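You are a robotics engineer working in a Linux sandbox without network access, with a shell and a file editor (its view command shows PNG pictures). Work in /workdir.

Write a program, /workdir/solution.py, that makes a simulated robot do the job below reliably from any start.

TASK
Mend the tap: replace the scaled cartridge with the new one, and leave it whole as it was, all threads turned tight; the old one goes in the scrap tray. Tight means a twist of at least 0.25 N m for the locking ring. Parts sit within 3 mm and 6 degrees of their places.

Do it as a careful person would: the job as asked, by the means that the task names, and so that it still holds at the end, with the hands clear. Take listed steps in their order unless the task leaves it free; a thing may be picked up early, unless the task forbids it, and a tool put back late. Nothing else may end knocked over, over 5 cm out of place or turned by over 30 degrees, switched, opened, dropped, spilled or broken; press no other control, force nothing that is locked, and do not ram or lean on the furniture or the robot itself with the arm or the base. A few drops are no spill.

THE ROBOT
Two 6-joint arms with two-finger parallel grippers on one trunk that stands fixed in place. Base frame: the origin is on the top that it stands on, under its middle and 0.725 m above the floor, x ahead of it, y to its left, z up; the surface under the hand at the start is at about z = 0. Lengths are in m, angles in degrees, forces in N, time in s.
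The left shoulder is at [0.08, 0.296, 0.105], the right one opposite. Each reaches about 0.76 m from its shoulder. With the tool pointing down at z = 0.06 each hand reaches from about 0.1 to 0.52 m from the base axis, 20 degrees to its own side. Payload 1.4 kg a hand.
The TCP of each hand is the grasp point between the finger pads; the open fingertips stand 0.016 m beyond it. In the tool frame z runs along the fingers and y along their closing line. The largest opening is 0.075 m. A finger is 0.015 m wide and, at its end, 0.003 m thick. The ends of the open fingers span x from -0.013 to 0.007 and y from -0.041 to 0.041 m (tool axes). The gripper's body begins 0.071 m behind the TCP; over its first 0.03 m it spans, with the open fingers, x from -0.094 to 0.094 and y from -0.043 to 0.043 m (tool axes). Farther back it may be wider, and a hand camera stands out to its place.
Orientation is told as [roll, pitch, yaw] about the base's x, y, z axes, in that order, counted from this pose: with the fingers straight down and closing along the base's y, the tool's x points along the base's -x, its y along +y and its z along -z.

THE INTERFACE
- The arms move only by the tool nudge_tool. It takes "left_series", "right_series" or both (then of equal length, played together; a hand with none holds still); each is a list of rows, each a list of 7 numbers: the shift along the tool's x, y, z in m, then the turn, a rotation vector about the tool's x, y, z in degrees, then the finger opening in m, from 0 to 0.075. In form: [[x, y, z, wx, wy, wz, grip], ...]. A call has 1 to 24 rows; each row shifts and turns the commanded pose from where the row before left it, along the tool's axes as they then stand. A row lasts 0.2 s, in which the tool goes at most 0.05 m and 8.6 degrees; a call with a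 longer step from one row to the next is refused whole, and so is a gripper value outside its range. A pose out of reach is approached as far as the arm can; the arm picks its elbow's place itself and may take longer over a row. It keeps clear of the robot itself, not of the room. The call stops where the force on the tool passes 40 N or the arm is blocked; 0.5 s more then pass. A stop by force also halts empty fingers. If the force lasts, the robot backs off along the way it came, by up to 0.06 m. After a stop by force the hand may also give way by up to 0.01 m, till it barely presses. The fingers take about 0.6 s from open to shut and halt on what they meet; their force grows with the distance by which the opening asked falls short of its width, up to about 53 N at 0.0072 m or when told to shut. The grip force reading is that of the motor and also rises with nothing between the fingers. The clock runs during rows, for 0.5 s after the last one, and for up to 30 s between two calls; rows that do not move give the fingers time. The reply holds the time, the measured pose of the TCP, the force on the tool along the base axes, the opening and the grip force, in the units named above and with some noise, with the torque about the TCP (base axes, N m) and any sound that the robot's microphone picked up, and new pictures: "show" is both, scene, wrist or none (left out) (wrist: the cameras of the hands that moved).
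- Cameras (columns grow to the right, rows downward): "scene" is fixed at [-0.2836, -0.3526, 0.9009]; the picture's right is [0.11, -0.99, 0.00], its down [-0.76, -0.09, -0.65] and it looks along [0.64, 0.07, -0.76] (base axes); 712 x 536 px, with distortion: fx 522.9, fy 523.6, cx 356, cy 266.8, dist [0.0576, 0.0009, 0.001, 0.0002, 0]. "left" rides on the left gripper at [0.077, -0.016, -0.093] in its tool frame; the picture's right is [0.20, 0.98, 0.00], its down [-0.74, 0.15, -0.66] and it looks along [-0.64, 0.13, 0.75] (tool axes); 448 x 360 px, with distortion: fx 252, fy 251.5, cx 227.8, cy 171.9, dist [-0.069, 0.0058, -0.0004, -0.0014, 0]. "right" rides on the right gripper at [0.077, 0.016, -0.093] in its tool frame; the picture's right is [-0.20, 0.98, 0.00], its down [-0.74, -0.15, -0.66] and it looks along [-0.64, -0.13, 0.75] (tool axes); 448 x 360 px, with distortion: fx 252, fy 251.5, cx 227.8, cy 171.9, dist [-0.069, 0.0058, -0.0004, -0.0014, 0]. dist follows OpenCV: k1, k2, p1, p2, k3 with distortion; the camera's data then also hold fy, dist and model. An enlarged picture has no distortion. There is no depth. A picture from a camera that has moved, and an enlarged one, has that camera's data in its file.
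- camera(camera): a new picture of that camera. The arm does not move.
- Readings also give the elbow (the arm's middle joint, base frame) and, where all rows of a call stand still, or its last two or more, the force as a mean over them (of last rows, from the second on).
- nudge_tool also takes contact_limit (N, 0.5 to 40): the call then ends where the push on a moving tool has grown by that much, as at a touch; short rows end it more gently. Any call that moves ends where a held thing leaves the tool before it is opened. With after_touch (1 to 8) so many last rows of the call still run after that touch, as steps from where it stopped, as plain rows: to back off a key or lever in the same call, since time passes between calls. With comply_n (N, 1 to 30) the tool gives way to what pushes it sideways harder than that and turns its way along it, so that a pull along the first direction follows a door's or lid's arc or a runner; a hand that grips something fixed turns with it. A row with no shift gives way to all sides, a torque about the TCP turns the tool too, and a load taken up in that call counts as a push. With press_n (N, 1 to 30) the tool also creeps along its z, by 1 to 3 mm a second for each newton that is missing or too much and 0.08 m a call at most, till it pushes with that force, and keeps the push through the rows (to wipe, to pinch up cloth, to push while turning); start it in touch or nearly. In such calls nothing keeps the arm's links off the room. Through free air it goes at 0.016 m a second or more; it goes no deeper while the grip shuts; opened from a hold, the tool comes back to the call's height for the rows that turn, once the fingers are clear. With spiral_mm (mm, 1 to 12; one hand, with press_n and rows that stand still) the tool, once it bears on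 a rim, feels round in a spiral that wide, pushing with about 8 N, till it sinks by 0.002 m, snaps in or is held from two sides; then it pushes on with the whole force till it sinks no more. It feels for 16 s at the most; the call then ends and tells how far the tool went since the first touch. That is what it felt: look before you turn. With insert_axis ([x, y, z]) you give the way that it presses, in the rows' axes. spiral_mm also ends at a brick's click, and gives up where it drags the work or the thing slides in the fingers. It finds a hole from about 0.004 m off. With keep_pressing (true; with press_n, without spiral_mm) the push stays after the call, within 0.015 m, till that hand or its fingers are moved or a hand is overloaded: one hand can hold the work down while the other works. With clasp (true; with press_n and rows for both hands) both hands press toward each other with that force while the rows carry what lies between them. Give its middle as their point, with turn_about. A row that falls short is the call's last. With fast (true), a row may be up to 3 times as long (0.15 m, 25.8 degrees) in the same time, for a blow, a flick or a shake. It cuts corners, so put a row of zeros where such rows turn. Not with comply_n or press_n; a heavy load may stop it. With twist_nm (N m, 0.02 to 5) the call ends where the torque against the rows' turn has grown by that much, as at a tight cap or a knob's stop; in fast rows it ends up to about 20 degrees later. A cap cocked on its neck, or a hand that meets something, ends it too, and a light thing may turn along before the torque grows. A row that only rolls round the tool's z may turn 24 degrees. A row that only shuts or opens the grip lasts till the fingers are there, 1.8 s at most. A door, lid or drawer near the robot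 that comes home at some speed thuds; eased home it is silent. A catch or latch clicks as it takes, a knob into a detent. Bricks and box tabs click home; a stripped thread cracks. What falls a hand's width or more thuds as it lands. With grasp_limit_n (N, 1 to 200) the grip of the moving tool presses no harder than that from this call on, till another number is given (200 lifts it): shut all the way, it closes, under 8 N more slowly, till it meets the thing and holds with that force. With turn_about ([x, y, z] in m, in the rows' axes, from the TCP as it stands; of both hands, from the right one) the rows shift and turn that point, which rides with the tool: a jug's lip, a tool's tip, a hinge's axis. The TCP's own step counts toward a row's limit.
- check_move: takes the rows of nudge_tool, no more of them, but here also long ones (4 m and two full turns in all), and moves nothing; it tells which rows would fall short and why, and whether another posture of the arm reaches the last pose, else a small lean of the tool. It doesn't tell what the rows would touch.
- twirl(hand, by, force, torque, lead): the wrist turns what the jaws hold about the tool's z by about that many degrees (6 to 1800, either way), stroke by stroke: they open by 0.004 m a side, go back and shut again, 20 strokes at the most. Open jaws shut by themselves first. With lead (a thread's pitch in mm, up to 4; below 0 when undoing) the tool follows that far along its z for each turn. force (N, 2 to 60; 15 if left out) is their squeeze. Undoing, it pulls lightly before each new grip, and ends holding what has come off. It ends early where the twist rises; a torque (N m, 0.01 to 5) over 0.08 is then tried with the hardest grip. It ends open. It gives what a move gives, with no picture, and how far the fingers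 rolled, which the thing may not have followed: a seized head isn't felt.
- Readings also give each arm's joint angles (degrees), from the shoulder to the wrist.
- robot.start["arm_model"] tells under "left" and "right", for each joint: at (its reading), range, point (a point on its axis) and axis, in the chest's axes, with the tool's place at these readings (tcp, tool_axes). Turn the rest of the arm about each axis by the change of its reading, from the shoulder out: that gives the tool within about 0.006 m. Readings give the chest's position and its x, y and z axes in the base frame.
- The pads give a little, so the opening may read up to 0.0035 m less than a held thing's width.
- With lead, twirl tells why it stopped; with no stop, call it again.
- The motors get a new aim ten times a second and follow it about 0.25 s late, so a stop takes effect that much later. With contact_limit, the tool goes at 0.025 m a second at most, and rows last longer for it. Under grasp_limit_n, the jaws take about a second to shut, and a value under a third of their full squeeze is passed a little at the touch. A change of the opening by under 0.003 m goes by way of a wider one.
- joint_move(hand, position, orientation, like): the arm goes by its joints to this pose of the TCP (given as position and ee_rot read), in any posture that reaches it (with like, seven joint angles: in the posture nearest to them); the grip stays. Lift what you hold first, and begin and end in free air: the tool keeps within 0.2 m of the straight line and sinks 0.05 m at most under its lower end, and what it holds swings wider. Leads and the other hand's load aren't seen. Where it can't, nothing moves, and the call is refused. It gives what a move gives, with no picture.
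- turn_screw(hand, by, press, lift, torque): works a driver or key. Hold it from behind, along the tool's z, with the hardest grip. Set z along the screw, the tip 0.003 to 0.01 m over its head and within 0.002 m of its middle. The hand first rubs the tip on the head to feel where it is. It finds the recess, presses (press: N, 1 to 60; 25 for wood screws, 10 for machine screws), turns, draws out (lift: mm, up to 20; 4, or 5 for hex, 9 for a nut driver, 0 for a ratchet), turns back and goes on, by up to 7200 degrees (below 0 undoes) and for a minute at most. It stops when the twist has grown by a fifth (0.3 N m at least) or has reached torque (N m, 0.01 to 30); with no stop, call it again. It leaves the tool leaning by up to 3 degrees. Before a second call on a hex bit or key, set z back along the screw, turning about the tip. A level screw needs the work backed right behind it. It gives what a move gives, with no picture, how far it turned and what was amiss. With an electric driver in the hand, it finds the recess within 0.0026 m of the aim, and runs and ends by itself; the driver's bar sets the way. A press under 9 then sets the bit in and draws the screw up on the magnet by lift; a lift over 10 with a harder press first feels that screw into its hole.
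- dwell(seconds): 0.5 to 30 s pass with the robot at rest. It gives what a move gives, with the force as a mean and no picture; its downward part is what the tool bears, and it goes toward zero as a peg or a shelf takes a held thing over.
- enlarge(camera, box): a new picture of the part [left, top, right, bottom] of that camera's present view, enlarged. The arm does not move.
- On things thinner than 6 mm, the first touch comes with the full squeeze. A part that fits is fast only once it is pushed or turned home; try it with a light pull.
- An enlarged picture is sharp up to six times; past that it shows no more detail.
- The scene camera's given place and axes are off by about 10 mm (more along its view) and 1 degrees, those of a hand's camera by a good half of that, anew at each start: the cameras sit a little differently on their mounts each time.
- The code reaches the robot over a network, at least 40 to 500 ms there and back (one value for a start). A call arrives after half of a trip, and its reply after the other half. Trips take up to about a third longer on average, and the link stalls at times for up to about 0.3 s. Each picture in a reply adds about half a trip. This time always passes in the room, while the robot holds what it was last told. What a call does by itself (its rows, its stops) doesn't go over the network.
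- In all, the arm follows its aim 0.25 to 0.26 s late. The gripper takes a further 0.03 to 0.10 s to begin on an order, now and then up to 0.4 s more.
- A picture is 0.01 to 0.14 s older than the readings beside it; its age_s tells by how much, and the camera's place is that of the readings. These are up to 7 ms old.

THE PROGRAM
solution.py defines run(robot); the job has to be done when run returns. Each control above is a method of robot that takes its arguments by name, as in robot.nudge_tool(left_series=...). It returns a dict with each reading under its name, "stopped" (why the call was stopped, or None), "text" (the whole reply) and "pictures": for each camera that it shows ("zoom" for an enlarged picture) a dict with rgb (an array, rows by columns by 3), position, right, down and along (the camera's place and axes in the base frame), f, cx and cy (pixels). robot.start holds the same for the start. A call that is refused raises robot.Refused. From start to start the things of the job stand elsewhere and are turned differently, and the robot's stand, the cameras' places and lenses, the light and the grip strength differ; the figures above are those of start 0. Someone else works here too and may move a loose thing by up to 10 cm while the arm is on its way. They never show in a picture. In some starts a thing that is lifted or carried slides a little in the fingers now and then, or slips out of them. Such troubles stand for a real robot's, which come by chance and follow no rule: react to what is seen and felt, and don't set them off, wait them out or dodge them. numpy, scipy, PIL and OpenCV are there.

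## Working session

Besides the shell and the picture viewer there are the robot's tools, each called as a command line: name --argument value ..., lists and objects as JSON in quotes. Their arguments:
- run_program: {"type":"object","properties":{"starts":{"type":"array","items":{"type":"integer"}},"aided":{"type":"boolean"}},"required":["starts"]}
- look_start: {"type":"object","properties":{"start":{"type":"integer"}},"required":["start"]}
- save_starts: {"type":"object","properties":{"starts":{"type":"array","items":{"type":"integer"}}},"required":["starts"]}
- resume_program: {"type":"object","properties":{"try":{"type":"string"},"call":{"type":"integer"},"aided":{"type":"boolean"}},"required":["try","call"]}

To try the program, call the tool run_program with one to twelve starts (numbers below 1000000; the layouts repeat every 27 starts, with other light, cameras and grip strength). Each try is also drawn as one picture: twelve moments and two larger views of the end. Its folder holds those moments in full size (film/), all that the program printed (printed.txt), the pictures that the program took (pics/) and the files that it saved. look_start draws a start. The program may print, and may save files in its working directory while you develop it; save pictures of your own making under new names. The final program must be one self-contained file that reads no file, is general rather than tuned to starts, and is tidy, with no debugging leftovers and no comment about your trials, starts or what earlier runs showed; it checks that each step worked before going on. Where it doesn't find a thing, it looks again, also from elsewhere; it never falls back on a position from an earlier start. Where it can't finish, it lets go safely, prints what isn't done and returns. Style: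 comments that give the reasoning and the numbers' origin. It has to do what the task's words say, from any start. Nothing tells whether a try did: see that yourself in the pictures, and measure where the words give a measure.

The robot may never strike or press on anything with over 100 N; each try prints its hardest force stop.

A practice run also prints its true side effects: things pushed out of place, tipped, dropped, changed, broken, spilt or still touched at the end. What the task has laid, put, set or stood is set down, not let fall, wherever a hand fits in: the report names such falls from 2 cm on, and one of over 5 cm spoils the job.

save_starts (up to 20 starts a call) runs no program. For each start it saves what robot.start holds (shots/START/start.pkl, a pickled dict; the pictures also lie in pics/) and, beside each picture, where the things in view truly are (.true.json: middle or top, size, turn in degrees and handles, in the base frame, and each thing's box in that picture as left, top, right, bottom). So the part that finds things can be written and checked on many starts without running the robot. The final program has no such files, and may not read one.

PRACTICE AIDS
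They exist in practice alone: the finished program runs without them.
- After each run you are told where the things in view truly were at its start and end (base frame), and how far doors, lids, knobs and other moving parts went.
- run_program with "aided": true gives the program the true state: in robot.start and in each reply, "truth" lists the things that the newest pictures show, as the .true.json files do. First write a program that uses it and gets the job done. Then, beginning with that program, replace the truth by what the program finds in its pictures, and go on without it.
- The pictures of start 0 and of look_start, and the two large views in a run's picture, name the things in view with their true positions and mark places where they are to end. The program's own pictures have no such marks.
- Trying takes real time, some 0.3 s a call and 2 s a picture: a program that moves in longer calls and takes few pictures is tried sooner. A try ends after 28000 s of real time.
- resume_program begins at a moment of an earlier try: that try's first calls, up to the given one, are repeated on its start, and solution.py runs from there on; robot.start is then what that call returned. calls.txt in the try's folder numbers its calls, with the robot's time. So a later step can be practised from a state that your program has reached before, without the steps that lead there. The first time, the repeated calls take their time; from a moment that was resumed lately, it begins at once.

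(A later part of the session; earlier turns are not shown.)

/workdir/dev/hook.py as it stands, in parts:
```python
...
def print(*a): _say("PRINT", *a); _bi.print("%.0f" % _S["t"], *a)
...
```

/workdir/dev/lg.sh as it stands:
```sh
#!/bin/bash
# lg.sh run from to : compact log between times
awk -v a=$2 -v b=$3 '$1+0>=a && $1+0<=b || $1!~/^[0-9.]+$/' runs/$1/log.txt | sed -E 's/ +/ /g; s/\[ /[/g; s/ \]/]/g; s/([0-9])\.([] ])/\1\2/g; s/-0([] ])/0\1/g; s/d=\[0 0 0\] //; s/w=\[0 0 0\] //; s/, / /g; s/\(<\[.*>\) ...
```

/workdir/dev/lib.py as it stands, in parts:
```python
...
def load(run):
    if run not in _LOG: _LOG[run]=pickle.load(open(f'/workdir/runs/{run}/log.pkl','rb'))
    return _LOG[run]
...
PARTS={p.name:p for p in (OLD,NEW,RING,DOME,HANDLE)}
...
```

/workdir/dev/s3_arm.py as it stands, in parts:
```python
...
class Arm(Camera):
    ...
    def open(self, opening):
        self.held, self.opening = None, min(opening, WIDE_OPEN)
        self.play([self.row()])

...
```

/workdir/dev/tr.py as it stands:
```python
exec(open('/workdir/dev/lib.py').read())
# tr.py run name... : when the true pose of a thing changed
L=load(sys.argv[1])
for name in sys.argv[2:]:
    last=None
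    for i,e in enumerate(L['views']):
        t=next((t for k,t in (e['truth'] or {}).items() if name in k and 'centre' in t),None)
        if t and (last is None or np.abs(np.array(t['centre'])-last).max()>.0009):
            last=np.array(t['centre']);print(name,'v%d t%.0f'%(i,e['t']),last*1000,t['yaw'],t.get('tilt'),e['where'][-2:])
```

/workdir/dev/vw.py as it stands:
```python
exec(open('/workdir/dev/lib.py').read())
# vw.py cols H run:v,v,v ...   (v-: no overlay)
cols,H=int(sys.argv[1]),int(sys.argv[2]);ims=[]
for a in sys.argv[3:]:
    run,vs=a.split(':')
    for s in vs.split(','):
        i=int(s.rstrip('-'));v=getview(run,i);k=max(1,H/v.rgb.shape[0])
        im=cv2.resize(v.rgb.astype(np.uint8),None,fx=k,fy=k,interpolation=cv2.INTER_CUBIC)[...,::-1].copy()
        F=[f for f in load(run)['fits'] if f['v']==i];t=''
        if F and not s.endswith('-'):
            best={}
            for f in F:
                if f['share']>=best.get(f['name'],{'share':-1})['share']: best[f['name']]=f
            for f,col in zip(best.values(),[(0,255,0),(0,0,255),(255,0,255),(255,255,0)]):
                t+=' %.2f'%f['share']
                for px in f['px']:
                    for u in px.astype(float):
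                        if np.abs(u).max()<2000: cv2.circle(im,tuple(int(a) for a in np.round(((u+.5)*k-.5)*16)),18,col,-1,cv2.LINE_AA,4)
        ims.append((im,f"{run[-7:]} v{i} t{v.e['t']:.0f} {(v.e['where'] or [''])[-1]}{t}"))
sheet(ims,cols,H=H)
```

View /tmp/m.png

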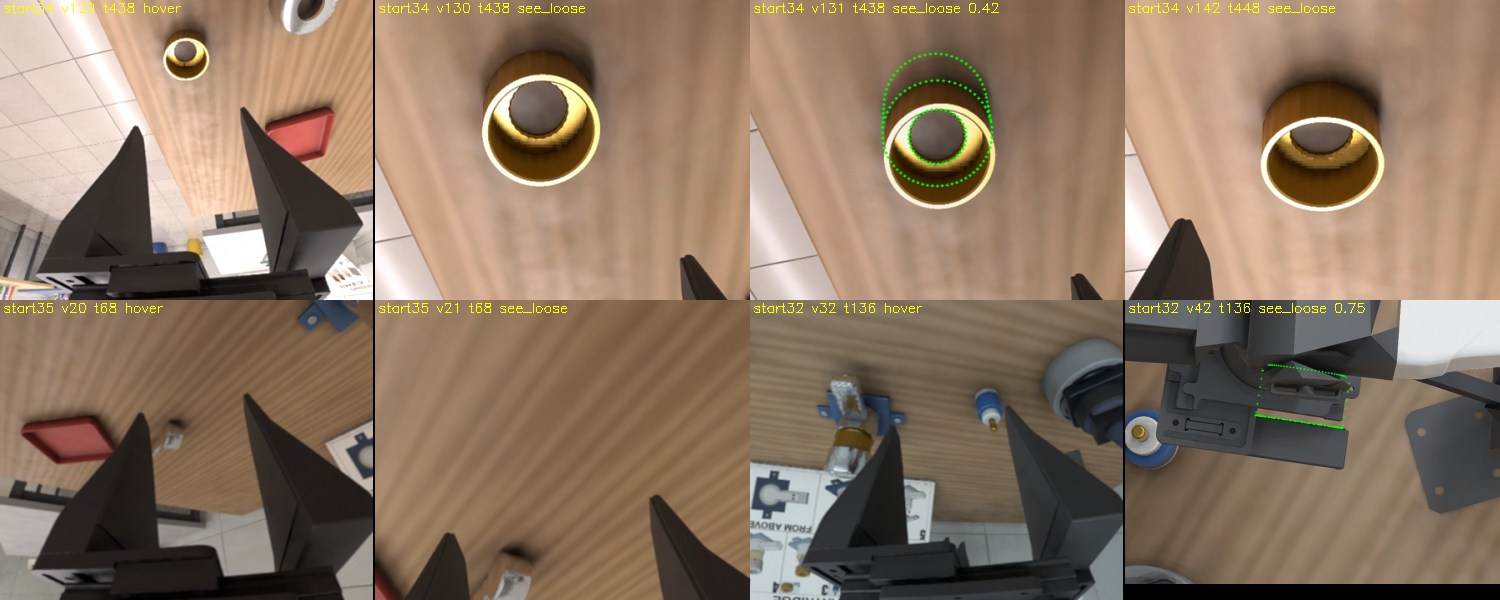

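```bash
cd /workdir; cat > dev/u11.py <<'EOF'
exec(open('/workdir/dev/lib.py').read())
import os
NAME={'handle':'tap handle'}
def toppled(runs=('017',)):
    out=[]
    for run in sorted(os.listdir('/workdir/runs')):
        if run[:3] not in runs: continue
        for i,e in enumerate(load(run)['views']):
            for p in PARTS.values():
                t=(e['truth'] or {}).get(NAME.get(p.name,p.name))
                if t and 'centre' in t and t.get('tilt',0)>60 and 0<t['centre'][2]<.04: out.append((run,i,p,t,e))
    return out
if __name__=='__main__':
    from collections import defaultdict
    D=defaultdict(list)
    for run,i,p,t,e in toppled():
        if e['cam']=='scene' or e['pic']['f']<500: continue
        b=t.get('box'); D[run[4:],p.name,t['tilt']//45*45,tuple(np.round(np.array(t['centre'][:2])*100).astype(int).tolist())].append(i)
    for k,v in D.items(): print(k,v[:8],len(v))
    print(t)
EOF
python3 dev/u11.py
```

```text
('start32', 'handle', 180, (40, -39)) [16] 1
('start32', 'handle', 90, (36, -33)) [44, 45, 46, 47, 48, 49, 50, 54] 56
('start33', 'cover dome', 180, (31, -33)) [33, 34, 35] 3
('start33', 'cover dome', 90, (38, -33)) [56, 58, 59, 70, 73, 74, 75, 76] 30
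('start33', 'new cartridge', 90, (26, 3)) [81, 82, 84, 86] 4
('start33', 'new cartridge', 90, (14, 3)) [97] 1
('start33', 'new cartridge', 90, (19, 8)) [107, 108] 2
('start33', 'cover dome', 90, (20, -20)) [164, 165, 166, 167] 4
('start33', 'cover dome', 180, (20, -20)) [175, 176, 177, 217, 218] 5
('start33', 'cover dome', 90, (20, -19)) [186, 187, 188, 189, 206, 207, 208, 209] 8
('start33', 'cover dome', 180, (20, -19)) [197, 198] 2
('start33', 'cover dome', 90, (18, -20)) [227, 228, 229, 230, 231, 232, 233, 237] 18
('start34', 'handle', 90, (30, -11)) [27, 28, 29, 30, 32, 39, 40, 41] 17
('start34', 'locking ring', 180, (26, -49)) [130, 131, 132, 133, 134, 135, 136, 141] 63
('start35', 'handle', 90, (51, -38)) [22, 23, 24, 25, 26, 27, 37, 38] 110
('start36', 'locking ring', 180, (19, -3)) [66, 67, 68, 69, 70, 71, 72] 7
('start36', 'scaled cartridge', 90, (22, -8)) [84, 85, 86, 87] 4
('start36', 'locking ring', 90, (24, 10)) [84, 85, 86, 87, 98, 99, 108, 110] 11
('start36', 'scaled cartridge', 90, (45, -58)) [96, 108, 110, 112, 114, 116] 6
('start36', 'new cartridge', 90, (22, -5)) [105, 108, 110, 112, 114, 116] 6
('start40', 'cover dome', 90, (20, -52)) [33, 34, 36, 37, 38, 39] 6
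('start40', 'cover dome', 90, (26, -47)) [58, 60, 61, 62, 63, 64, 66, 67] 29
('start40', 'cover dome', 180, (31, -38)) [142, 143] 2
('start40', 'cover dome', 90, (32, -38)) [153, 154, 155] 3
('start42', 'cover dome', 180, (26, -46)) [23, 24, 25] 3
('start42', 'cover dome', 90, (27, -47)) [43, 45, 46, 52, 53, 54, 55, 56] 50
('start42', 'scaled cartridge', 90, (24, -31)) [68, 69, 70, 71, 72, 73, 75] 7
('start42', 'scaled cartridge', 90, (44, -30)) [85, 86, 87] 3
('start42', 'new cartridge', 90, (20, -9)) [106, 107, 108, 110, 111] 5
('start42', 'cover dome', 90, (19, -6)) [162, 163, 164, 165, 173, 174, 175, 176] 94
('start45', 'scaled cartridge', 90, (14, -19)) [95, 96, 97, 98, 99, 100, 101, 127] 119
('start45', 'new cartridge', 90, (35, 14)) [486, 487, 489, 490, 491] 5
('start45', 'new cartridge', 90, (17, 2)) [500, 501, 502, 503, 504, 505, 506] 7
('start45', 'new cartridge', 90, (13, 1)) [511, 512, 513, 514, 515, 516, 517] 7
('start48', 'cover dome', 90, (6, -5)) [22, 23, 26, 27, 28, 29, 30, 31] 69
('start57', 'cover dome', 90, (26, -22)) [23, 24, 26, 27, 28, 29] 6
('start57', 'cover dome', 90, (32, -25)) [54, 56, 57, 68, 69, 70, 80, 81] 36
('start57', 'cover dome', 180, (33, -24)) [135, 136, 137, 139, 140, 227, 228, 229] 10
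('start57', 'cover dome', 180, (35, -28)) [146, 147, 149, 150, 151, 154] 6
('start57', 'cover dome', 180, (32, -29)) [160, 161, 162, 163, 165, 166] 6
('start57', 'cover dome', 90, (32, -24)) [172, 173, 174, 262, 263, 264, 265, 266] 8
('start57', 'cover dome', 90, (32, -23)) [184, 185, 186, 187, 188, 189, 190, 194] 18
('start57', 'cover dome', 180, (33, -29)) [238, 239, 240, 241, 243] 5
('start57', 'cover dome', 180, (33, -28)) [250, 251, 252, 253] 4
('start57', 'cover dome', 135, (33, -28)) [257] 1
{'name': 'cover dome', 'centre': [0.322, -0.253, 0.029], 'size': [0.057, 0.057, 0.036], 'yaw': -169.0, 'tilt': 90, 'foot_top_z': [-0.006, 0.063]}
```

```bash
cd /workdir; python3 dev/vw.py 4 300 017_start33:33,35,164,166,186,188 017_start57:135,172,174,184 017_start42:162,164
```

```text
(no output)
```

View /tmp/m.png

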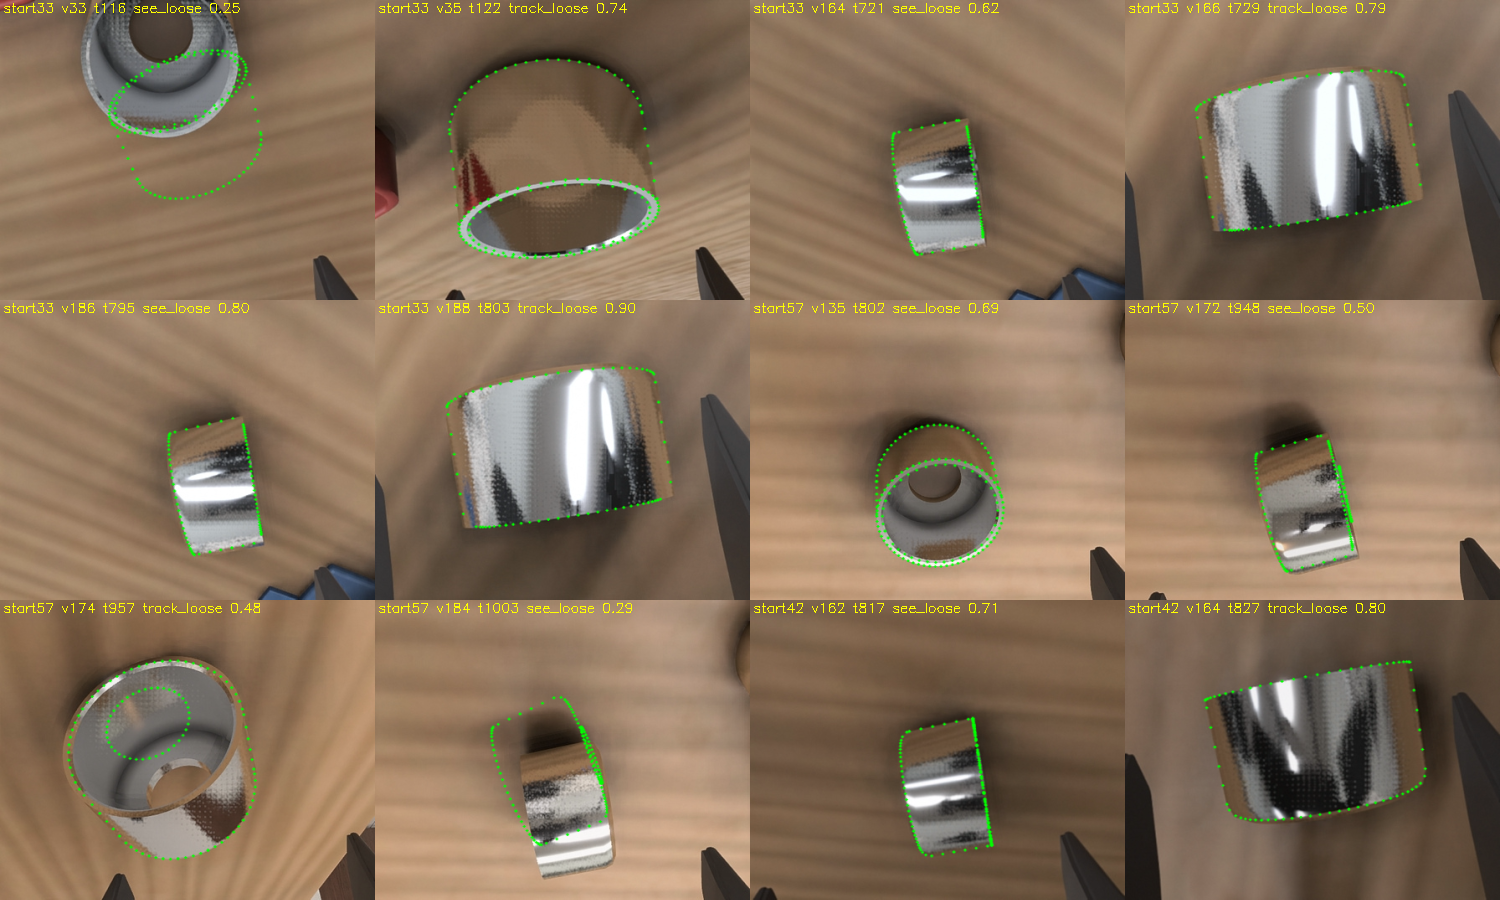

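```bash
cd /workdir; dev/lg.sh 017_start33 715 775 190 | grep -v -E "CALIB|HOVER|LOCATE|LOOKOUT"; python3 dev/tr.py 017_start33 dome | awk '$3>"t7" && $3<"t8"' | head -14
```

```text
 715.5 #550 r 1r g=71 -> p=[192.1 -190.6 27.1] e=[-0.4 19.8 127.6] F=[-0.2 0.4 -1.4] Tz=-0.02 o=70.5
 717.1 #551 r 5r d=[0 0 -59] g=71 -> p=[179.5 -175.8 80.8] e=[-0.1 19.8 127.7] F=[1.3 -1.5 -1.0] Tz=0.04 o=70.5
 721.4 #553 r 18r d=[93.4 -30.2 -92.2] w=[12.7 -18.5 91.7] g=71 -> p=[158.1 -224.7 167.3] e=[-0.1 -10.7 37.8] F=[0.5 0.0 1.1] Tz=0.02 o=70.5
 721.4 SEE_LOOSE right cover dome
 721.4 seek v164 dome 0.23/26 [16.9 0.2 -0.1][-1 -0.2 0] -> <[212.3 -195.1 0.8][1 0.6 0]>
 721.4 seek v164 dome 0.62/72 [4 -10.1 32.2][-126.8 1.2 -2.4] -> <[209.7 -205.9 24.2][-94 89.4 32.9]>
 721.4 CHOOSE right cover dome <[209.7 -205.9 24.2][-94 89.4 32.9]> 
 721.4 CHOOSE right cover dome <[209.7 -205.9 24.2][-94 89.4 32.9]> (<[18.4 0 -15.4][0 -50 0]>,<[20.8 0 -12][0 -60 0]>,<[22.6 0 -8.2][0 -70 0]>,<[23.6 0 -4.2][0 -80 0]>)
 721.4 = <[18.4 0 15.4][-180 -50 -180]>
 721.4 PICK_UP right cover dome <[18.4 0 15.4][-180 -50 -180]>
 723.4 #557 r 1r g=72 -> p=[158.1 -224.8 167.3] e=[-0.1 -10.7 37.7] F=[1.1 0.7 0.5] Tz=0.01 o=70.5
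 727.8 #558 r 19r d=[-82.3 18.3 95] w=[-10.6 39.2 -92.2] g=72 -> p=[190.4 -187.8 76.7] e=[-0.3 39.0 126.2] F=[0.7 -0.7 0.3] Tz=0.03 o=70.5
 727.8 TRACK_LOOSE right cover dome
 727.8 seek v165 dome 0.87/66 [1.6 9.5 -2.4][-0.3 -2.5 0] -> <[203.6 -213.5 22.5][-14.1 87.5 113.1]>
 729.1 #560 r 1r d=[3.1 5 3.4] w=[0.8 -1.4 -0.4] g=72 -> p=[190.1 -194.8 75.5] e=[-0.6 38.5 126.9] F=[0.2 -0.4 -0.3] Tz=-0.01 o=70.5
 729.1 TRACK_LOOSE right cover dome
 729.1 seek v166 dome 0.79/55 [-1.7 -0.2 0.4][-0.1 -0.1 0] -> <[203.5 -213.1 24.2][-13.5 87.4 113.8]>
 730.6 #562 r 2r d=[-23.4 0.7 27.6] w=[0.1 -1 0.1] g=72 -> p=[188.7 -193.4 40.4] e=[-1.4 37.2 126.3] F=[-0.2 -0.2 0.2] Tz=0.0 o=70.5
 730.6 TRACK_LOOSE right cover dome
 730.6 seek v167 dome 0.76/52 [-0.4 -0.3 -0.5][0 -0.2 0] -> <[204 -213.3 24.7][-12.4 87.2 114.8]>
 731.8 #564 r 1r d=[-7.9 0.1 12.3] w=[-0.4 0 -0.3] g=72 -> p=[189.5 -194.7 25.4] e=[-0.6 37.4 126.9] F=[-0.8 0.2 0.7] Tz=-0.02 o=70.5
 731.8 TRACK_LOOSE right cover dome
 731.8 seek v168 dome 0.85/53 [0.1 -0.5 -0.8][0.1 -0.5 0] -> <[204.9 -213.7 24.5][-10.5 86.7 116.6]>
 733.0 #566 r 1r d=[0.7 -0.8 -0.1] w=[0 -0.7 0.2] g=72 -> p=[190.8 -195 25.2] e=[-0.4 37.3 127.0] F=[-0.9 0.9 -0.3] Tz=-0.01 o=70.5
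 733.0 TRACK_LOOSE right cover dome
 733.0 seek v169 dome 0.79/49 [-0.5 -0.2 0.3][0 -0.2 0] -> <[204.9 -213.4 25.1][-9.9 86.5 117.2]>
 734.7 #568 r 1r g=0 gl30 -> p=[191.1 -195 25] e=[-0.4 37.0 127.1] F=[-0.4 2.4 0.2] Tz=0.02 o=56.1
 736.1 #569 r 4r d=[15 -0.1 -20] g=0 -> p=[190.8 -194.9 48] e=[-0.3 36.7 127.1] F=[-0.1 0.5 -1.9] Tz=0.0 o=56.1
 736.1 fit v170 dome 0.88/46 [0 0 0][0.1 0.3 -0.1] -> <[204.9 -213.3 47.6][-9.5 86.2 117.6]>
 736.1 seek v170 dome 0.85/44 [0 -0.1 0][0.1 0.3 -0.1] -> <[204.9 -213.3 47.6][-9.5 86.1 117.7]>
 736.1 PARK right .
 736.1 FREE_SPOT . cover dome ()
 736.1 = [195 -195 0]
 736.1 SET_DOWN right [195 -195 0] wood
 736.1 #571 check right hand would fall short: row 13 14 15 16 (row 13: the arm would meet the robot's body; short by 0.007 m and 0.0 degrees; no
 744.5 #573 r 24r d=[48 -26.6 -105.5] w=[3.4 -46.9 131] g=0 -> p=[199.3 -194.4 166.5] e=[15.5 -18.9 -3.7] F=[0.7 2.0 2.1] Tz=-0.05 o=56.1
 745.3 #574 r 1r d=[1.8 -1.4 -1.1] w=[-3.9 -5 0] g=0 -> p=[197.1 -195.4 167.1] e=[20.0 -23.6 -5.1] F=[-0.4 1.6 1.9] Tz=-0.06 o=56.1
 745.3 fit v172 dome 0.75/39 [0 0.2 -0.2][0.1 0.4 -0.1] -> <[186 -189.4 147.4][20.1 23.8 11]>
 745.3 seek v172 dome 0.54/75 [13.4 0.2 -12.6][-2.8 17.8 1.5] -> <[192.7 -183.7 131.4][21.8 39.5 19.9]>
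 747.3 #577 r 4r d=[53.3 -22.9 91.5] w=[19.3 -15.7 0] g=0 -> p=[196.1 -195.7 60.2] e=[3.5 -39.1 -9.2] F=[1.1 -0.9 0.9] Tz=0.08 o=56.1
 747.3 fit v173 dome 0.79/41 [0 0 0][0 -0.2 0] -> <[191 -193.9 37.5][3 10.6 -7]>
 747.3 seek v173 dome 0.79/41 [0 -0.1 0][0.1 -0.1 -0.1] -> <[191 -193.9 37.5][3 10.7 -7.1]>
 749.0 #579 r 2r d=[12 -0.5 16.1] w=[0.7 0.2 -0.4] g=0 -> p=[197.8 -194.3 39.2] e=[2.2 -38.9 -8.7] F=[-0.7 0.3 1.0] Tz=0.01 o=56.1
 749.0 PRESS [0 0 -1000] 0.05 5
 750.5 #580 r 4r d=[9.4 -0.4 11.7] g=0 cl5 -> p=[199.3 -194.4 29.8] e=[2.3 -39.4 -9.0] F=[0.6 0.3 -1.0] Tz=-0.02 o=56.1 STOP4
 751.7 #581 r 4r d=[10.6 -0.6 10.7] w=[-0.1 0.5 -0.2] g=0 cl5 -> p=[200.2 -194.2 30.1] e=[2.4 -39.5 -9.2] F=[-0.9 -0.9 -0.6] Tz=-0.02 o=56.1 STOP3
 751.7 LET_GO right
 752.7 #582 r 1r g=71 -> p=[199.2 -194.9 30.1] e=[2.4 -39.2 -8.8] F=[-0.5 0.2 0.2] Tz=-0.01 o=71.1
 754.3 #583 r 5r d=[0 0 -56.7] g=71 -> p=[163 -192.1 71.5] e=[2.1 -38.5 -8.5] F=[1.0 -1.1 -1.4] Tz=0.04 o=71.1
 757.8 #585 r 14r d=[-19.9 9.6 -78.8] w=[-7.7 32.5 -38.5] g=71 -> p=[157.7 -224.3 167.8] e=[-0.2 -10.2 37.5] F=[0.5 1.3 0.7] Tz=-0.01 o=71.1
 757.8 SEE_LOOSE right cover dome
 757.8 seek v175 dome 0.49/56 [-3.4 6.6 6][-0.3 -0.2 0] -> <[194.7 -186.8 7.3][1.7 0.6 0]>
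 757.8 seek v175 dome 0.76/110 [-10.1 5.7 13.8][-0.1 89.6 0] -> <[194.2 -188.4 39.1][177.9 -0.4 -180]>
 757.8 CHOOSE right cover dome <[194.2 -188.4 39.1][177.9 -0.4 -180]> 
 757.8 CHOOSE right cover dome <[194.2 -188.4 39.1][177.9 -0.4 -180]> (<[0 0 -15][0 0 0]>,<[2.6 0 -14.8][0 -10 0]>,<[5.1 0 -14.1][0 -20 0]>,<[7.5 0 -13][0 -30 0]>)
 757.8 #588 check right hand would fall short: row 5 6 7 8 9 10 11 (row 5: the arm would meet the robot's body; short by 0.032 m and 1.0 degre
 757.8 #589 check right hand would fall short: row 8 9 10 11 12 (row 8: the arm would meet the robot's body; short by 0.022 m and 2.0 degrees; n
 757.8 #590 check right hand would fall short: row 4 5 6 7 8 9 10 11 (row 4: the arm would meet the robot's body; short by 0.019 m and 1.0 de
 757.8 #591 check right hand would fall short: row 8 9 11 12 (row 8: the arm would meet the robot's body; short by 0.012 m and 2.0 degrees; no cl
 757.8 #592 check right hand would fall short: row 5 6 7 8 9 10 11 12 (row 5: the arm would meet the robot's body; short by 0.015 m and 1.0 d
 757.8 #593 check right hand would fall short: row 6 7 8 9 10 11 12 (row 6: the arm would meet the robot's body; short by 0.026 m and 4.0 degr
 757.8 = <[-9.6 0 -11.5][-12.3 38.4 -19.3]>
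 757.8 PICK_UP right cover dome <[-9.6 0 -11.5][-12.3 38.4 -19.3]>
 761.9 #595 r 1r g=72 -> p=[156.8 -225.1 166.8] e=[-0.2 -10.1 37.5] F=[1.1 -0.2 -0.8] Tz=0.0 o=71.1
 765.3 #596 r 14r d=[-7.9 -19.1 98.7] w=[8.6 -33.7 46] g=72 -> p=[192.9 -186.6 65.1] e=[2.7 -38.7 -16.6] F=[0.1 2.5 2.0] Tz=0.0 o=71.1
 765.3 TRACK_LOOSE right cover dome
 765.3 seek v176 dome 0.77/111 [2.7 -3.4 3.2][0.8 1.4 -0.3] -> <[191.5 -191.7 35.8][178.7 -1.8 -179.6]>
 766.8 #598 r 1r d=[3 -5.2 2.8] w=[0.9 0.8 -1] g=72 -> p=[191.5 -190.2 61.3] e=[1.2 -38.5 -15.4] F=[-0.1 0.5 0.8] Tz=-0.03 o=71.1
 766.8 TRACK_LOOSE right cover dome
 766.8 seek v177 dome 0.72/103 [-0.1 -0.8 0][0.2 0.3 -0.1] -> <[191.5 -192.5 35.8][178.9 -2.1 -179.6]>
 768.5 #600 r 2r d=[16.4 -2.4 20.8] w=[0.3 0.8 -0.3] g=72 -> p=[190.8 -193.7 35.2] e=[0.7 -37.9 -15.1] F=[-0.1 0.3 1.4] Tz=-0.02 o=71.1
 768.5 TRACK_LOOSE right cover dome
 768.5 seek v178 dome 0.80/111 [-0.9 -0.3 0.5][-0.1 -0.1 0] -> <[192.4 -192.7 35.2][178.8 -2 -179.6]>
 769.6 #602 r 1r d=[8.7 1.4 12.2] w=[-0.1 0.2 0] g=72 -> p=[190.6 -193.6 20.5] e=[0.6 -37.9 -15.1] F=[-0.8 1.0 2.0] Tz=-0.05 o=71.1
 770.5 #603 r 1r d=[-0.5 1.4 0.8] w=[-0.2 0.2 0] g=72 -> p=[192 -192.7 18.5] e=[0.5 -37.5 -15.0] F=[-0.6 0.1 1.2] Tz=-0.02 o=71.1
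 770.5 TRACK_LOOSE right cover dome
 770.5 seek v179 dome 0.80/103 [1.3 -0.1 -0.3][-0.1 0.1 0] -> <[191.1 -192.8 35.5][178.7 -2.2 -179.6]>
 771.7 #605 r 1r d=[-0.1 -0.2 -2.5] w=[-0.3 -0.1 0.1] g=72 -> p=[190.4 -193.3 19.7] e=[0.6 -37.3 -15.0] F=[-0.2 1.1 -0.8] Tz=0.02 o=71.1
 772.5 #606 r 1r d=[-0.4 0.8 -0.7] w=[-0.2 -0.3 0.1] g=72 -> p=[189.9 -192.4 20.4] e=[1.2 -37.5 -15.3] F=[1.0 0.2 -0.5] Tz=0.01 o=71.1
 772.5 TRACK_LOOSE right cover dome
 772.5 seek v180 dome 0.79/105 [0.5 0.7 -0.1][-0.1 0.1 0] -> <[190.6 -192.1 35.6][178.6 -2.2 -179.6]>
 774.2 #608 r 1r g=0 gl30 -> p=[190.3 -192.4 20.9] e=[1.0 -37.6 -14.7] F=[0.8 -1.9 0.6] Tz=0.01 o=56.5
dome v159 t703 [ 374. -327.   53.] -4.0 90 ['pick_up', 'track_held']
dome v160 t708 [ 201. -203.  163.] 60.0 105 ['park', 'set_down']
dome v162 t710 [ 203. -195.   60.] 30.0 86 ['set_down', 'track_held']
dome v163 t721 [ 202. -201.   29.] 37.0 90 ['locate', 'hover']
dome v170 t736 [ 202. -201.   51.] 38.0 90 ['pick_up', 'track_held']
dome v171 t745 [ 193. -196.  156.] -22.0 149 ['park', 'set_down']
dome v172 t745 [ 192. -196.  156.] -22.0 149 ['set_down', 'track_held']
dome v173 t747 [ 198. -198.   51.] -37.0 169 ['set_down', 'track_held']
dome v174 t758 [ 198. -195.   18.] -36.0 180 ['locate', 'hover']
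dome v181 t776 [ 197. -197.   40.] -36.0 179 ['pick_up', 'track_held']
dome v182 t782 [ 199. -194.  163.] 93.0 137 ['park', 'set_down']
dome v184 t784 [ 198. -192.   63.] 63.0 101 ['set_down', 'track_held']
dome v185 t795 [ 199. -190.   29.] 40.0 90 ['locate', 'hover']
```

```bash
cd /workdir; python3 dev/vw.py 3 420 017_start33:166-,169-,173-,161-,162-,158-
```

```text
(no output)
```

View /tmp/m.png

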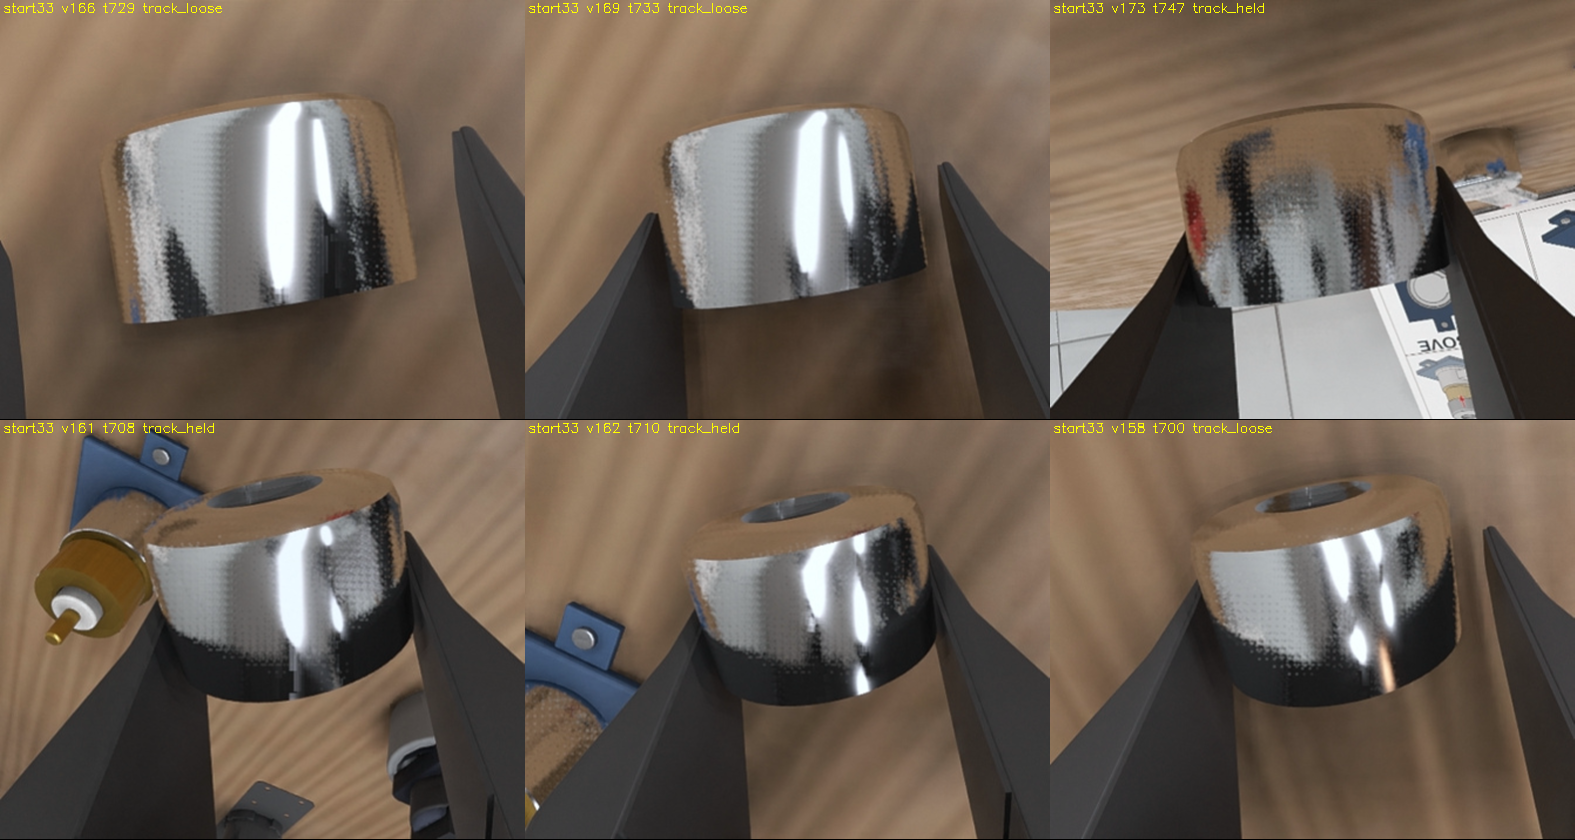

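```bash
cd /workdir; dev/lg.sh 017_start36 262 281 200 | grep -v -E "CALIB|LOOKOUT" | tail -22; echo; dev/lg.sh 017_start36 404 420 200 | grep -v -E "CALIB|LOOKOUT"; echo;  dev/lg.sh 017_start42 1040 1061 200 | grep -v -E "CALIB|LOOKOUT" | awk '!/check/ || c++<3' | head -30
```

```text
 278.8 #258 check right hand would fall short: row 1 (row 1: the arm would meet the robot's body; short by 0.025 m and 7.0 degrees; another posture 
 278.8 #259 check right hand would fall short: row 1 (row 1: the arm would meet the robot's body; short by 0.025 m and 7.0 degrees; another posture 
 278.8 #260 check right hand would fall short: row 1 (row 1: the arm would meet the robot's body; short by 0.025 m and 7.0 degrees; another posture 
 278.8 #261 check right hand would fall short: row 1 (row 1: the arm would meet the robot's body; short by 0.025 m and 7.0 degrees; another posture 
 278.8 #262 check right hand would fall short: row 1 (row 1: the arm would meet the robot's body; short by 0.025 m and 7.0 degrees; another posture 
 278.8 #263 check right hand would fall short: row 1 (row 1: the arm would meet the robot's body; short by 0.025 m and 7.0 degrees; another posture 
 278.8 #264 check right hand would fall short: row 1 (row 1: the arm would meet the robot's body; short by 0.025 m and 7.0 degrees; another posture 
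 278.8 #265 check right hand would fall short: row 1 (row 1: the arm would meet the robot's body; short by 0.025 m and 7.0 degrees; another posture 
 278.8 #266 check right hand would fall short: row 1 (row 1: the arm would meet the robot's body; short by 0.025 m and 7.0 degrees; another posture 
 278.8 #267 check right hand would fall short: row 1 (row 1: the arm would meet the robot's body; short by 0.025 m and 7.0 degrees; another posture 
 278.8 #268 check right hand would fall short: row 1 (row 1: the arm would meet the robot's body; short by 0.025 m and 7.0 degrees; another posture 
 278.8 #269 check right hand would fall short: row 1 (row 1: the arm would meet the robot's body; short by 0.025 m and 7.0 degrees; another posture 
 278.8 #270 check right hand would fall short: row 1 (row 1: the arm would meet the robot's body; short by 0.025 m and 7.0 degrees; another posture 
 278.8 #271 check right hand would fall short: row 1 (row 1: the arm would meet the robot's body; short by 0.025 m and 7.0 degrees; another posture 
 278.8 #272 check right hand would fall short: row 1 (row 1: the arm would meet the robot's body; short by 0.025 m and 7.0 degrees; another posture 
 278.8 #273 check right hand would fall short: row 1 (row 1: the arm would meet the robot's body; short by 0.025 m and 7.0 degrees; another posture 
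 278.8 #274 check right hand would fall short: row 1 (row 1: the arm would meet the robot's body; short by 0.025 m and 7.0 degrees; another posture 
 278.8 #275 check right hand would fall short: row 1 (row 1: the arm would meet the robot's body; short by 0.025 m and 7.0 degrees; another posture 
 278.8 #276 check right hand would fall short: row 1 (row 1: the arm would meet the robot's body; short by 0.025 m and 7.0 degrees; another posture 
 278.8 #277 check right hand would fall short: row 1 (row 1: the arm would meet the robot's body; short by 0.025 m and 7.0 degrees; another posture 
 278.8 PRINT Trouble: the hands cannot get at the scaled cartridge.
 278.8 RECOVER scaled cartridge

 407.9 #370 r 5r g=0 -> p=[215.8 -46 161] e=[-0.2 -11.3 58.4] F=[-0.2 -1.5 -0.6] Tz=0.0 o=0.1
 408.9 #371 r 1r g=49 -> p=[215.9 -46 161] e=[-0.1 -11.4 58.3] F=[-0.1 -0.1 0.1] Tz=0.0 o=48.9
 409.8 #372 r 2r g=49 -> p=[215.9 -46 161] e=[-0.1 -11.4 58.3] F=[0.8 -0.1 0.1] Tz=0.01 o=48.9
 409.8 REFIT new cartridge
 409.8 FETCH right new cartridge .
 409.8 LOCATE right new cartridge
 409.8 HOVER right [215.8 -46 0]
 411.1 #374 r 3r d=[58.1 -0.1 -15.4] w=[-0.1 1.4 0] g=49 -> p=[186.1 -95.1 165.5] e=[0.1 -10.2 58.4] F=[1.7 1.5 0.8] Tz=-0.02 o=48.9
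 411.1 SEE_LOOSE right new cartridge
 411.1 seek v105 new_cartridge 0.16/17 [-1.5 11.7 -0.5][0.6 1.1 0] -> <[213.5 -33.8 0.8][2.1 3.5 0.1]>
 411.1 seek v105 new_cartridge 0.96/104 [0.2 29.4 28.9][125.1 0 0] -> <[226.7 -16.6 18.4][-87.1 87.2 147.9]>
 411.1 CHOOSE right new cartridge <[226.7 -16.6 18.4][-87.1 87.2 147.9]> 
 411.1 CHOOSE right new cartridge <[226.7 -16.6 18.4][-87.1 87.2 147.9]> (<[20.6 0 -12.8][0 -50 0]>,<[22.5 0 -9][0 -60 0]>,<[23.7 0 -4.9][0 -70 0]>,<[24.2 0 -0.7][0 -80 0]>)
 411.1 LOCATE left new cartridge
 411.1 HOVER left [216.3 -31.3 0]
 415.7 #377 r 11r d=[71.2 -182.8 -13.1] w=[12.2 -3.8 57.1] g=49 -> p=[238.6 -302.3 166] e=[-0.2 -13.8 0.0] F=[1.7 0.9 1.8] Tz=-0.02 o=48.9
 419.4 #379 l 15r d=[48.6 -278.1 -52.8] w=[13.1 -11 63.2] g=75 -> p=[189.5 24.4 165.2] e=[0.1 -10.5 -64.5] F=[-0.7 2.5 -2.5] Tz=-0.01 o=74.9
 419.4 seek v106 1.00/71 [-15.3 4.9 23.8][-0.1 0.4 -0.1] -> <[2.7 1.2 2.7][-0.1 0.4 -0.1]>
 419.4 SEE_LOOSE left new cartridge
 419.4 seek v108 new_cartridge 0.19/21 [14.9 8 0.9][-1.7 1.7 0] -> <[231.3 -23.3 0.9][-1.7 1.7 0]>
 419.4 seek v108 new_cartridge 0.57/60 [0.3 17.6 45.1][127.6 0.1 0.3] -> <[243.4 -13.7 17.2][-179.5 89.7 52.9]>
 419.4 CHOOSE left new cartridge <[243.4 -13.7 17.2][-179.5 89.7 52.9]> (<[20.6 0 -12.8][0 -50 0]>,<[22.5 0 -9][0 -60 0]>,<[23.7 0 -5][0 -70 0]>,<[24.2 0 -0.8][0 -80 0]>)
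 419.4 PRINT Trouble: the hands cannot get at the new cartridge.
 419.4 RECOVER new cartridge
 419.4 REFIT new cartridge
 419.4 FETCH right new cartridge .
 419.4 LOCATE right new cartridge
 419.4 HOVER right [232.4 -27.9 0]

1041.6 #683 l 2r d=[-29.4 24.7 12.1] w=[-1.1 -5.5 -2.7] g=75 -> p=[546.1 190 166.3] e=[0.0 -26.5 -12.9] F=[-6.8 1.4 -3.6] Tz=0.01 o=74.9
1041.6 SEE_LOOSE left cover dome
1041.6 seek v276 dome 0.16/18 [25.2 -10.7 2][-1.6 0.5 0] -> <[707.8 151.6 2][-1.6 0.5 0]>
1041.6 seek v276 dome 0.72/102 [1.3 18.8 42.6][91.6 -1.8 -1.8] -> <[707.2 181.1 27.2][0.1 87.7 -91.5]>
1041.6 CHOOSE left cover dome <[707.2 181.1 27.2][0.1 87.7 -91.5]> (<[18.4 0 -15.4][0 -50 0]>,<[20.8 0 -12][0 -60 0]>,<[22.6 0 -8.2][0 -70 0]>,<[23.6 0 -4.2][0 -80 0]>)
1041.6 LOCATE right cover dome
1041.6 HOVER right [706.7 163.1 0]
1047.1 #686 l 10r d=[299.3 39.3 -113.4] w=[-3.1 12.5 -12.5] g=75 -> p=[243.2 300 162.6] e=[0.2 -14.1 -0.3] F=[-1.0 -0.1 -0.1] Tz=-0.03 o=74.9
1051.1 #688 r 14r d=[-297.2 111.7 100.6] w=[-7.4 -13.4 -34.9] g=71 -> p=[464.4 -11.3 164.8] e=[0.0 -27.4 35.5] F=[-5.9 -2.9 -3.5] Tz=0.01 o=70.8
1051.1 SEE_LOOSE right cover dome
1051.1 seek v278 dome 0.06/7 [-31 -31.8 -2.8][0.2 -0.1 0] -> <[675.3 131.9 -2.1][1.8 1 0]>
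1051.1 seek v278 dome 0.07/11 [-0.3 -5.5 32.6][-75.2 -0.1 0.1] -> <[721.3 157.7 28.7][46.5 88 121.7]>
1051.1 seek v279 dome 0.17/20 [-21.6 27.9 0][-0.2 0.1 0] -> <[538 218.3 2.1][1.2 1.4 0]>
1051.1 seek v279 dome 0.45/33 [-1.2 -33.5 9.9][-138.7 0.8 -2] -> <[551.9 156.5 29.4][-42 89.7 96.7]>
1051.1 seek v280 dome 0.20/23 [27.5 -1.2 0][-0.4 0.3 0] -> <[532.1 119.2 0.3][1 1.6 0]>
1051.1 seek v280 dome 0.40/59 [-0.4 -23.2 14.5][-136.2 -0.2 0.5] -> <[501.5 96.8 28.8][-3.7 87.7 132.6]>
1051.1 seek v281 dome 0.17/20 [19.8 29.5 4.1][0.8 -0.3 0] -> <[519.4 344.8 5.1][2 1.2 0]>
1051.1 seek v281 dome 0.14/20 [-8.8 28 36.5][-0.3 90.2 0.3] -> <[518.7 342.8 37.8][178.5 -1.7 -180]>
1051.1 = False
1051.1 SEARCH cover dome
1051.1 SEE_LOOSE scene cover dome
1051.1 seek v283 dome 0.23/27 [31.5 -28.7 5.7][0.3 -0.1 0] -> <[738.2 134.4 5.7][0.3 -0.1 0]>
1051.1 seek v283 dome 0.70/104 [0.1 48.4 1.1][73.8 -4.7 -3.6] -> <[689.8 211.5 28.4][-0.1 84.5 -74]>
1051.1 HOVER right [694.7 194.3 0]
1059.5 #697 r 1r d=[0.3 20.7 -0.4] w=[-1.1 0 -2.1] g=71 -> p=[454.1 4.1 165.7] e=[0.0 -27.5 37.6] F=[-0.1 -0.8 -1.2] Tz=-0.01 o=70.8
1059.5 SEE_LOOSE right cover dome
1059.5 seek v285 dome 0.04/5 [-22.1 19.7 0.9][-0.1 -0.1 0] -> <[672.3 214.4 2.8][1.4 1.1 0]>
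1059.5 seek v285 dome 0.71/104 [-0.1 38.1 -26.1][45.5 -3.8 -1.6] -> <[650.7 232.4 30.8][7.1 87.8 -38.5]>
1059.5 CHOOSE right cover dome <[650.7 232.4 30.8][7.1 87.8 -38.5]> 
1059.5 CHOOSE right cover dome <[650.7 232.4 30.8][7.1 87.8 -38.5]> (<[18.4 0 -15.4][0 -50 0]>,<[20.8 0 -12][0 -60 0]>,<[22.6 0 -8.2][0 -70 0]>,<[23.6 0 -4.2][0 -80 0]>)
```

```bash
cd /workdir; grep -n "" runs/017_start36/log.txt | awk '$2+0>=255 && $2+0<=279' | grep -v check | sed -E 's/ +/ /g' | cut -c1-200 | tail -12; echo; dev/lg.sh 017_start42 810 835 200 | grep -v -E "CALIB|LOOKOUT" | awk '!/check/ || c++<3' | head -12; python3 dev/tr.py 017_start42 dome | tail -22 | cut -c1-100; grep -E "PRINT|PICK_UP|SET_DOWN" runs/017_start42/log.txt | awk '$1>780' | sed -E 's/ +/ /g' | cut -c1-120
```

```text
396: 276.0 = True
397: 276.0 LET_GO right
398: 276.9 #195 r 1r d=[0. 0. 0.] w=[0. 0. 0.] g=64 -> p=[193.9 0.3 19.1] e=[-0.3, 37.4, 154.4] F=[-0.1, 0.4, 1.3] Tz=-0.07 o=63.5
399: 278.1 #196 r 5r d=[ -0. 0. -50.4] w=[-0. 0. -0.] g=64 -> p=[184.2 1.7 31.2] e=[0.3, 38.2, 154.9] F=[0.5, 0.2, -0.4] Tz=0.04 o=63.5
400: 278.8 #197 r 2r d=[ 0.5 -2.7 -35.1] w=[ 0.3 -0.8 0.4] g=64 -> p=[183.4 2.1 31.8] e=[0.2, 38.2, 154.8] F=[-0.6, 0.0, -0.4] Tz=0.05 o=63.5
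401: 278.8 = True
402: 278.8 SCRAP scaled cartridge
403: 278.8 FETCH right scaled cartridge .
404: 278.8 CHOOSE right scaled cartridge <[ 336.4 -226.8 45.4][ 1.4 2.5 -45.9]> (<[26.4 0. 31.4][-180. -40. -180.]>,<[20.5 0. 35.5][180. -30. 180.]>,<[14. 0. 38.5][180. -20. 180.]>,<[ 7.1 0. 40.4][180
445: 278.8 CHOOSE right scaled cartridge <[ 336.4 -226.8 45.4][ 1.4 2.5 -45.9]> (<[26.4 0. 31.4][-180. -40. -180.]>,<[20.5 0. 35.5][180. -30. 180.]>,<[14. 0. 38.5][180. -20. 180.]>,<[ 7.1 0. 40.4][180
486: 278.8 PRINT Trouble: the hands cannot get at the scaled cartridge.
487: 278.8 RECOVER scaled cartridge

 810.5 #507 r 1r g=71 -> p=[177.7 -57.7 28.5] e=[0.3 28.5 152.7] F=[0.0 -0.1 -0.1] Tz=0.0 o=70.9
 812.2 #508 r 4r d=[0 0 -44.6] g=71 -> p=[158.9 -49.2 65.2] e=[0.8 28.9 153.0] F=[0.7 -0.3 -2.2] Tz=0.04 o=70.9
 812.2 LOCATE right cover dome
 812.2 HOVER right [185.5 -61.3 0]
 817.2 #510 r 19r d=[51.5 38.1 -104.7] w=[12.8 -27.5 92.8] g=71 -> p=[157.7 -114.3 165.9] e=[0.3 -10.6 62.3] F=[-0.7 -1.1 -1.0] Tz=-0.02 o=70.9
 817.2 SEE_LOOSE right cover dome
 817.2 seek v162 dome 0.24/28 [-0.3 20.7 0.3][0.6 0.3 0] -> <[184.7 -40.3 1.6][1.5 1.9 0]>
 817.2 seek v162 dome 0.71/103 [0.6 13.9 1.8][28 -1.2 -0.3] -> <[169.3 -47.3 29.1][176.7 89.3 148.8]>
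 817.2 CHOOSE right cover dome <[169.3 -47.3 29.1][176.7 89.3 148.8]> 
 817.2 CHOOSE right cover dome <[169.3 -47.3 29.1][176.7 89.3 148.8]> (<[18.4 0 -15.4][0 -50 0]>,<[20.8 0 -12][0 -60 0]>,<[22.6 0 -8.2][0 -70 0]>,<[23.6 0 -4.2][0 -80 0]>)
 817.2 = <[20.8 0 12][180 -60 180]>
 817.2 PICK_UP right cover dome <[20.8 0 12][180 -60 180]>
dome v0 t0 [ 301. -194.   70.] -45.0 0 ['find_tap']
dome v21 t76 [ 300. -195.  131.] -45.0 0 ['pick_up', 'track_held']
dome v22 t96 [ 255. -461.   18.] -141.0 180 ['locate', 'hover']
dome v29 t116 [ 253. -460.   39.] -141.0 179 ['pick_up', 'track_held']
dome v30 t123 [ 259. -480.  158.] -51.0 141 ['park', 'set_down']
dome v32 t126 [ 267. -476.   66.] -44.0 104 ['set_down', 'track_held']
dome v33 t141 [ 274. -470.   29.] -41.0 90 ['pick_up', 'track_tap']
dome v157 t793 [ 275. -471.   52.] -41.0 90 ['pick_up', 'track_held']
dome v158 t799 [190. -66. 160.] 56.0 115 ['park', 'set_down']
dome v160 t802 [187. -58.  89.] 62.0 88 ['set_down', 'track_held']
dome v161 t817 [190. -61.  29.] 61.0 90 ['locate', 'hover']
dome v168 t838 [189. -61.  51.] 61.0 90 ['pick_up', 'track_held']
dome v169 t848 [185. -65. 165.] -113.0 61 ['park', 'set_down']
dome v171 t851 [186. -57.  63.] -118.0 89 ['set_down', 'track_held']
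dome v172 t866 [188. -59.  28.] -118.0 90 ['locate', 'hover']
 792.7 SET_DOWN right [185. -60. 0.] wood
 817.2 PICK_UP right cover dome <[20.8 0. 12. ][180. -60. 180.]>
 838.0 SET_DOWN right [185. -60. 0.] wood
 908.2 PRINT Trouble: the left hand cannot see the cover dome.
 977.5 PRINT Trouble: the hands cannot get at the cover dome.
1016.1 PRINT Trouble: the right hand cannot see the cover dome.
1059.5 PRINT Trouble: the hands cannot get at the cover dome.
1100.6 PRINT Trouble: the hands cannot get at the cover dome.
1107.8 PRINT Not done: refit the cover dome.
1107.8 PRINT Not done: refit the handle.
```

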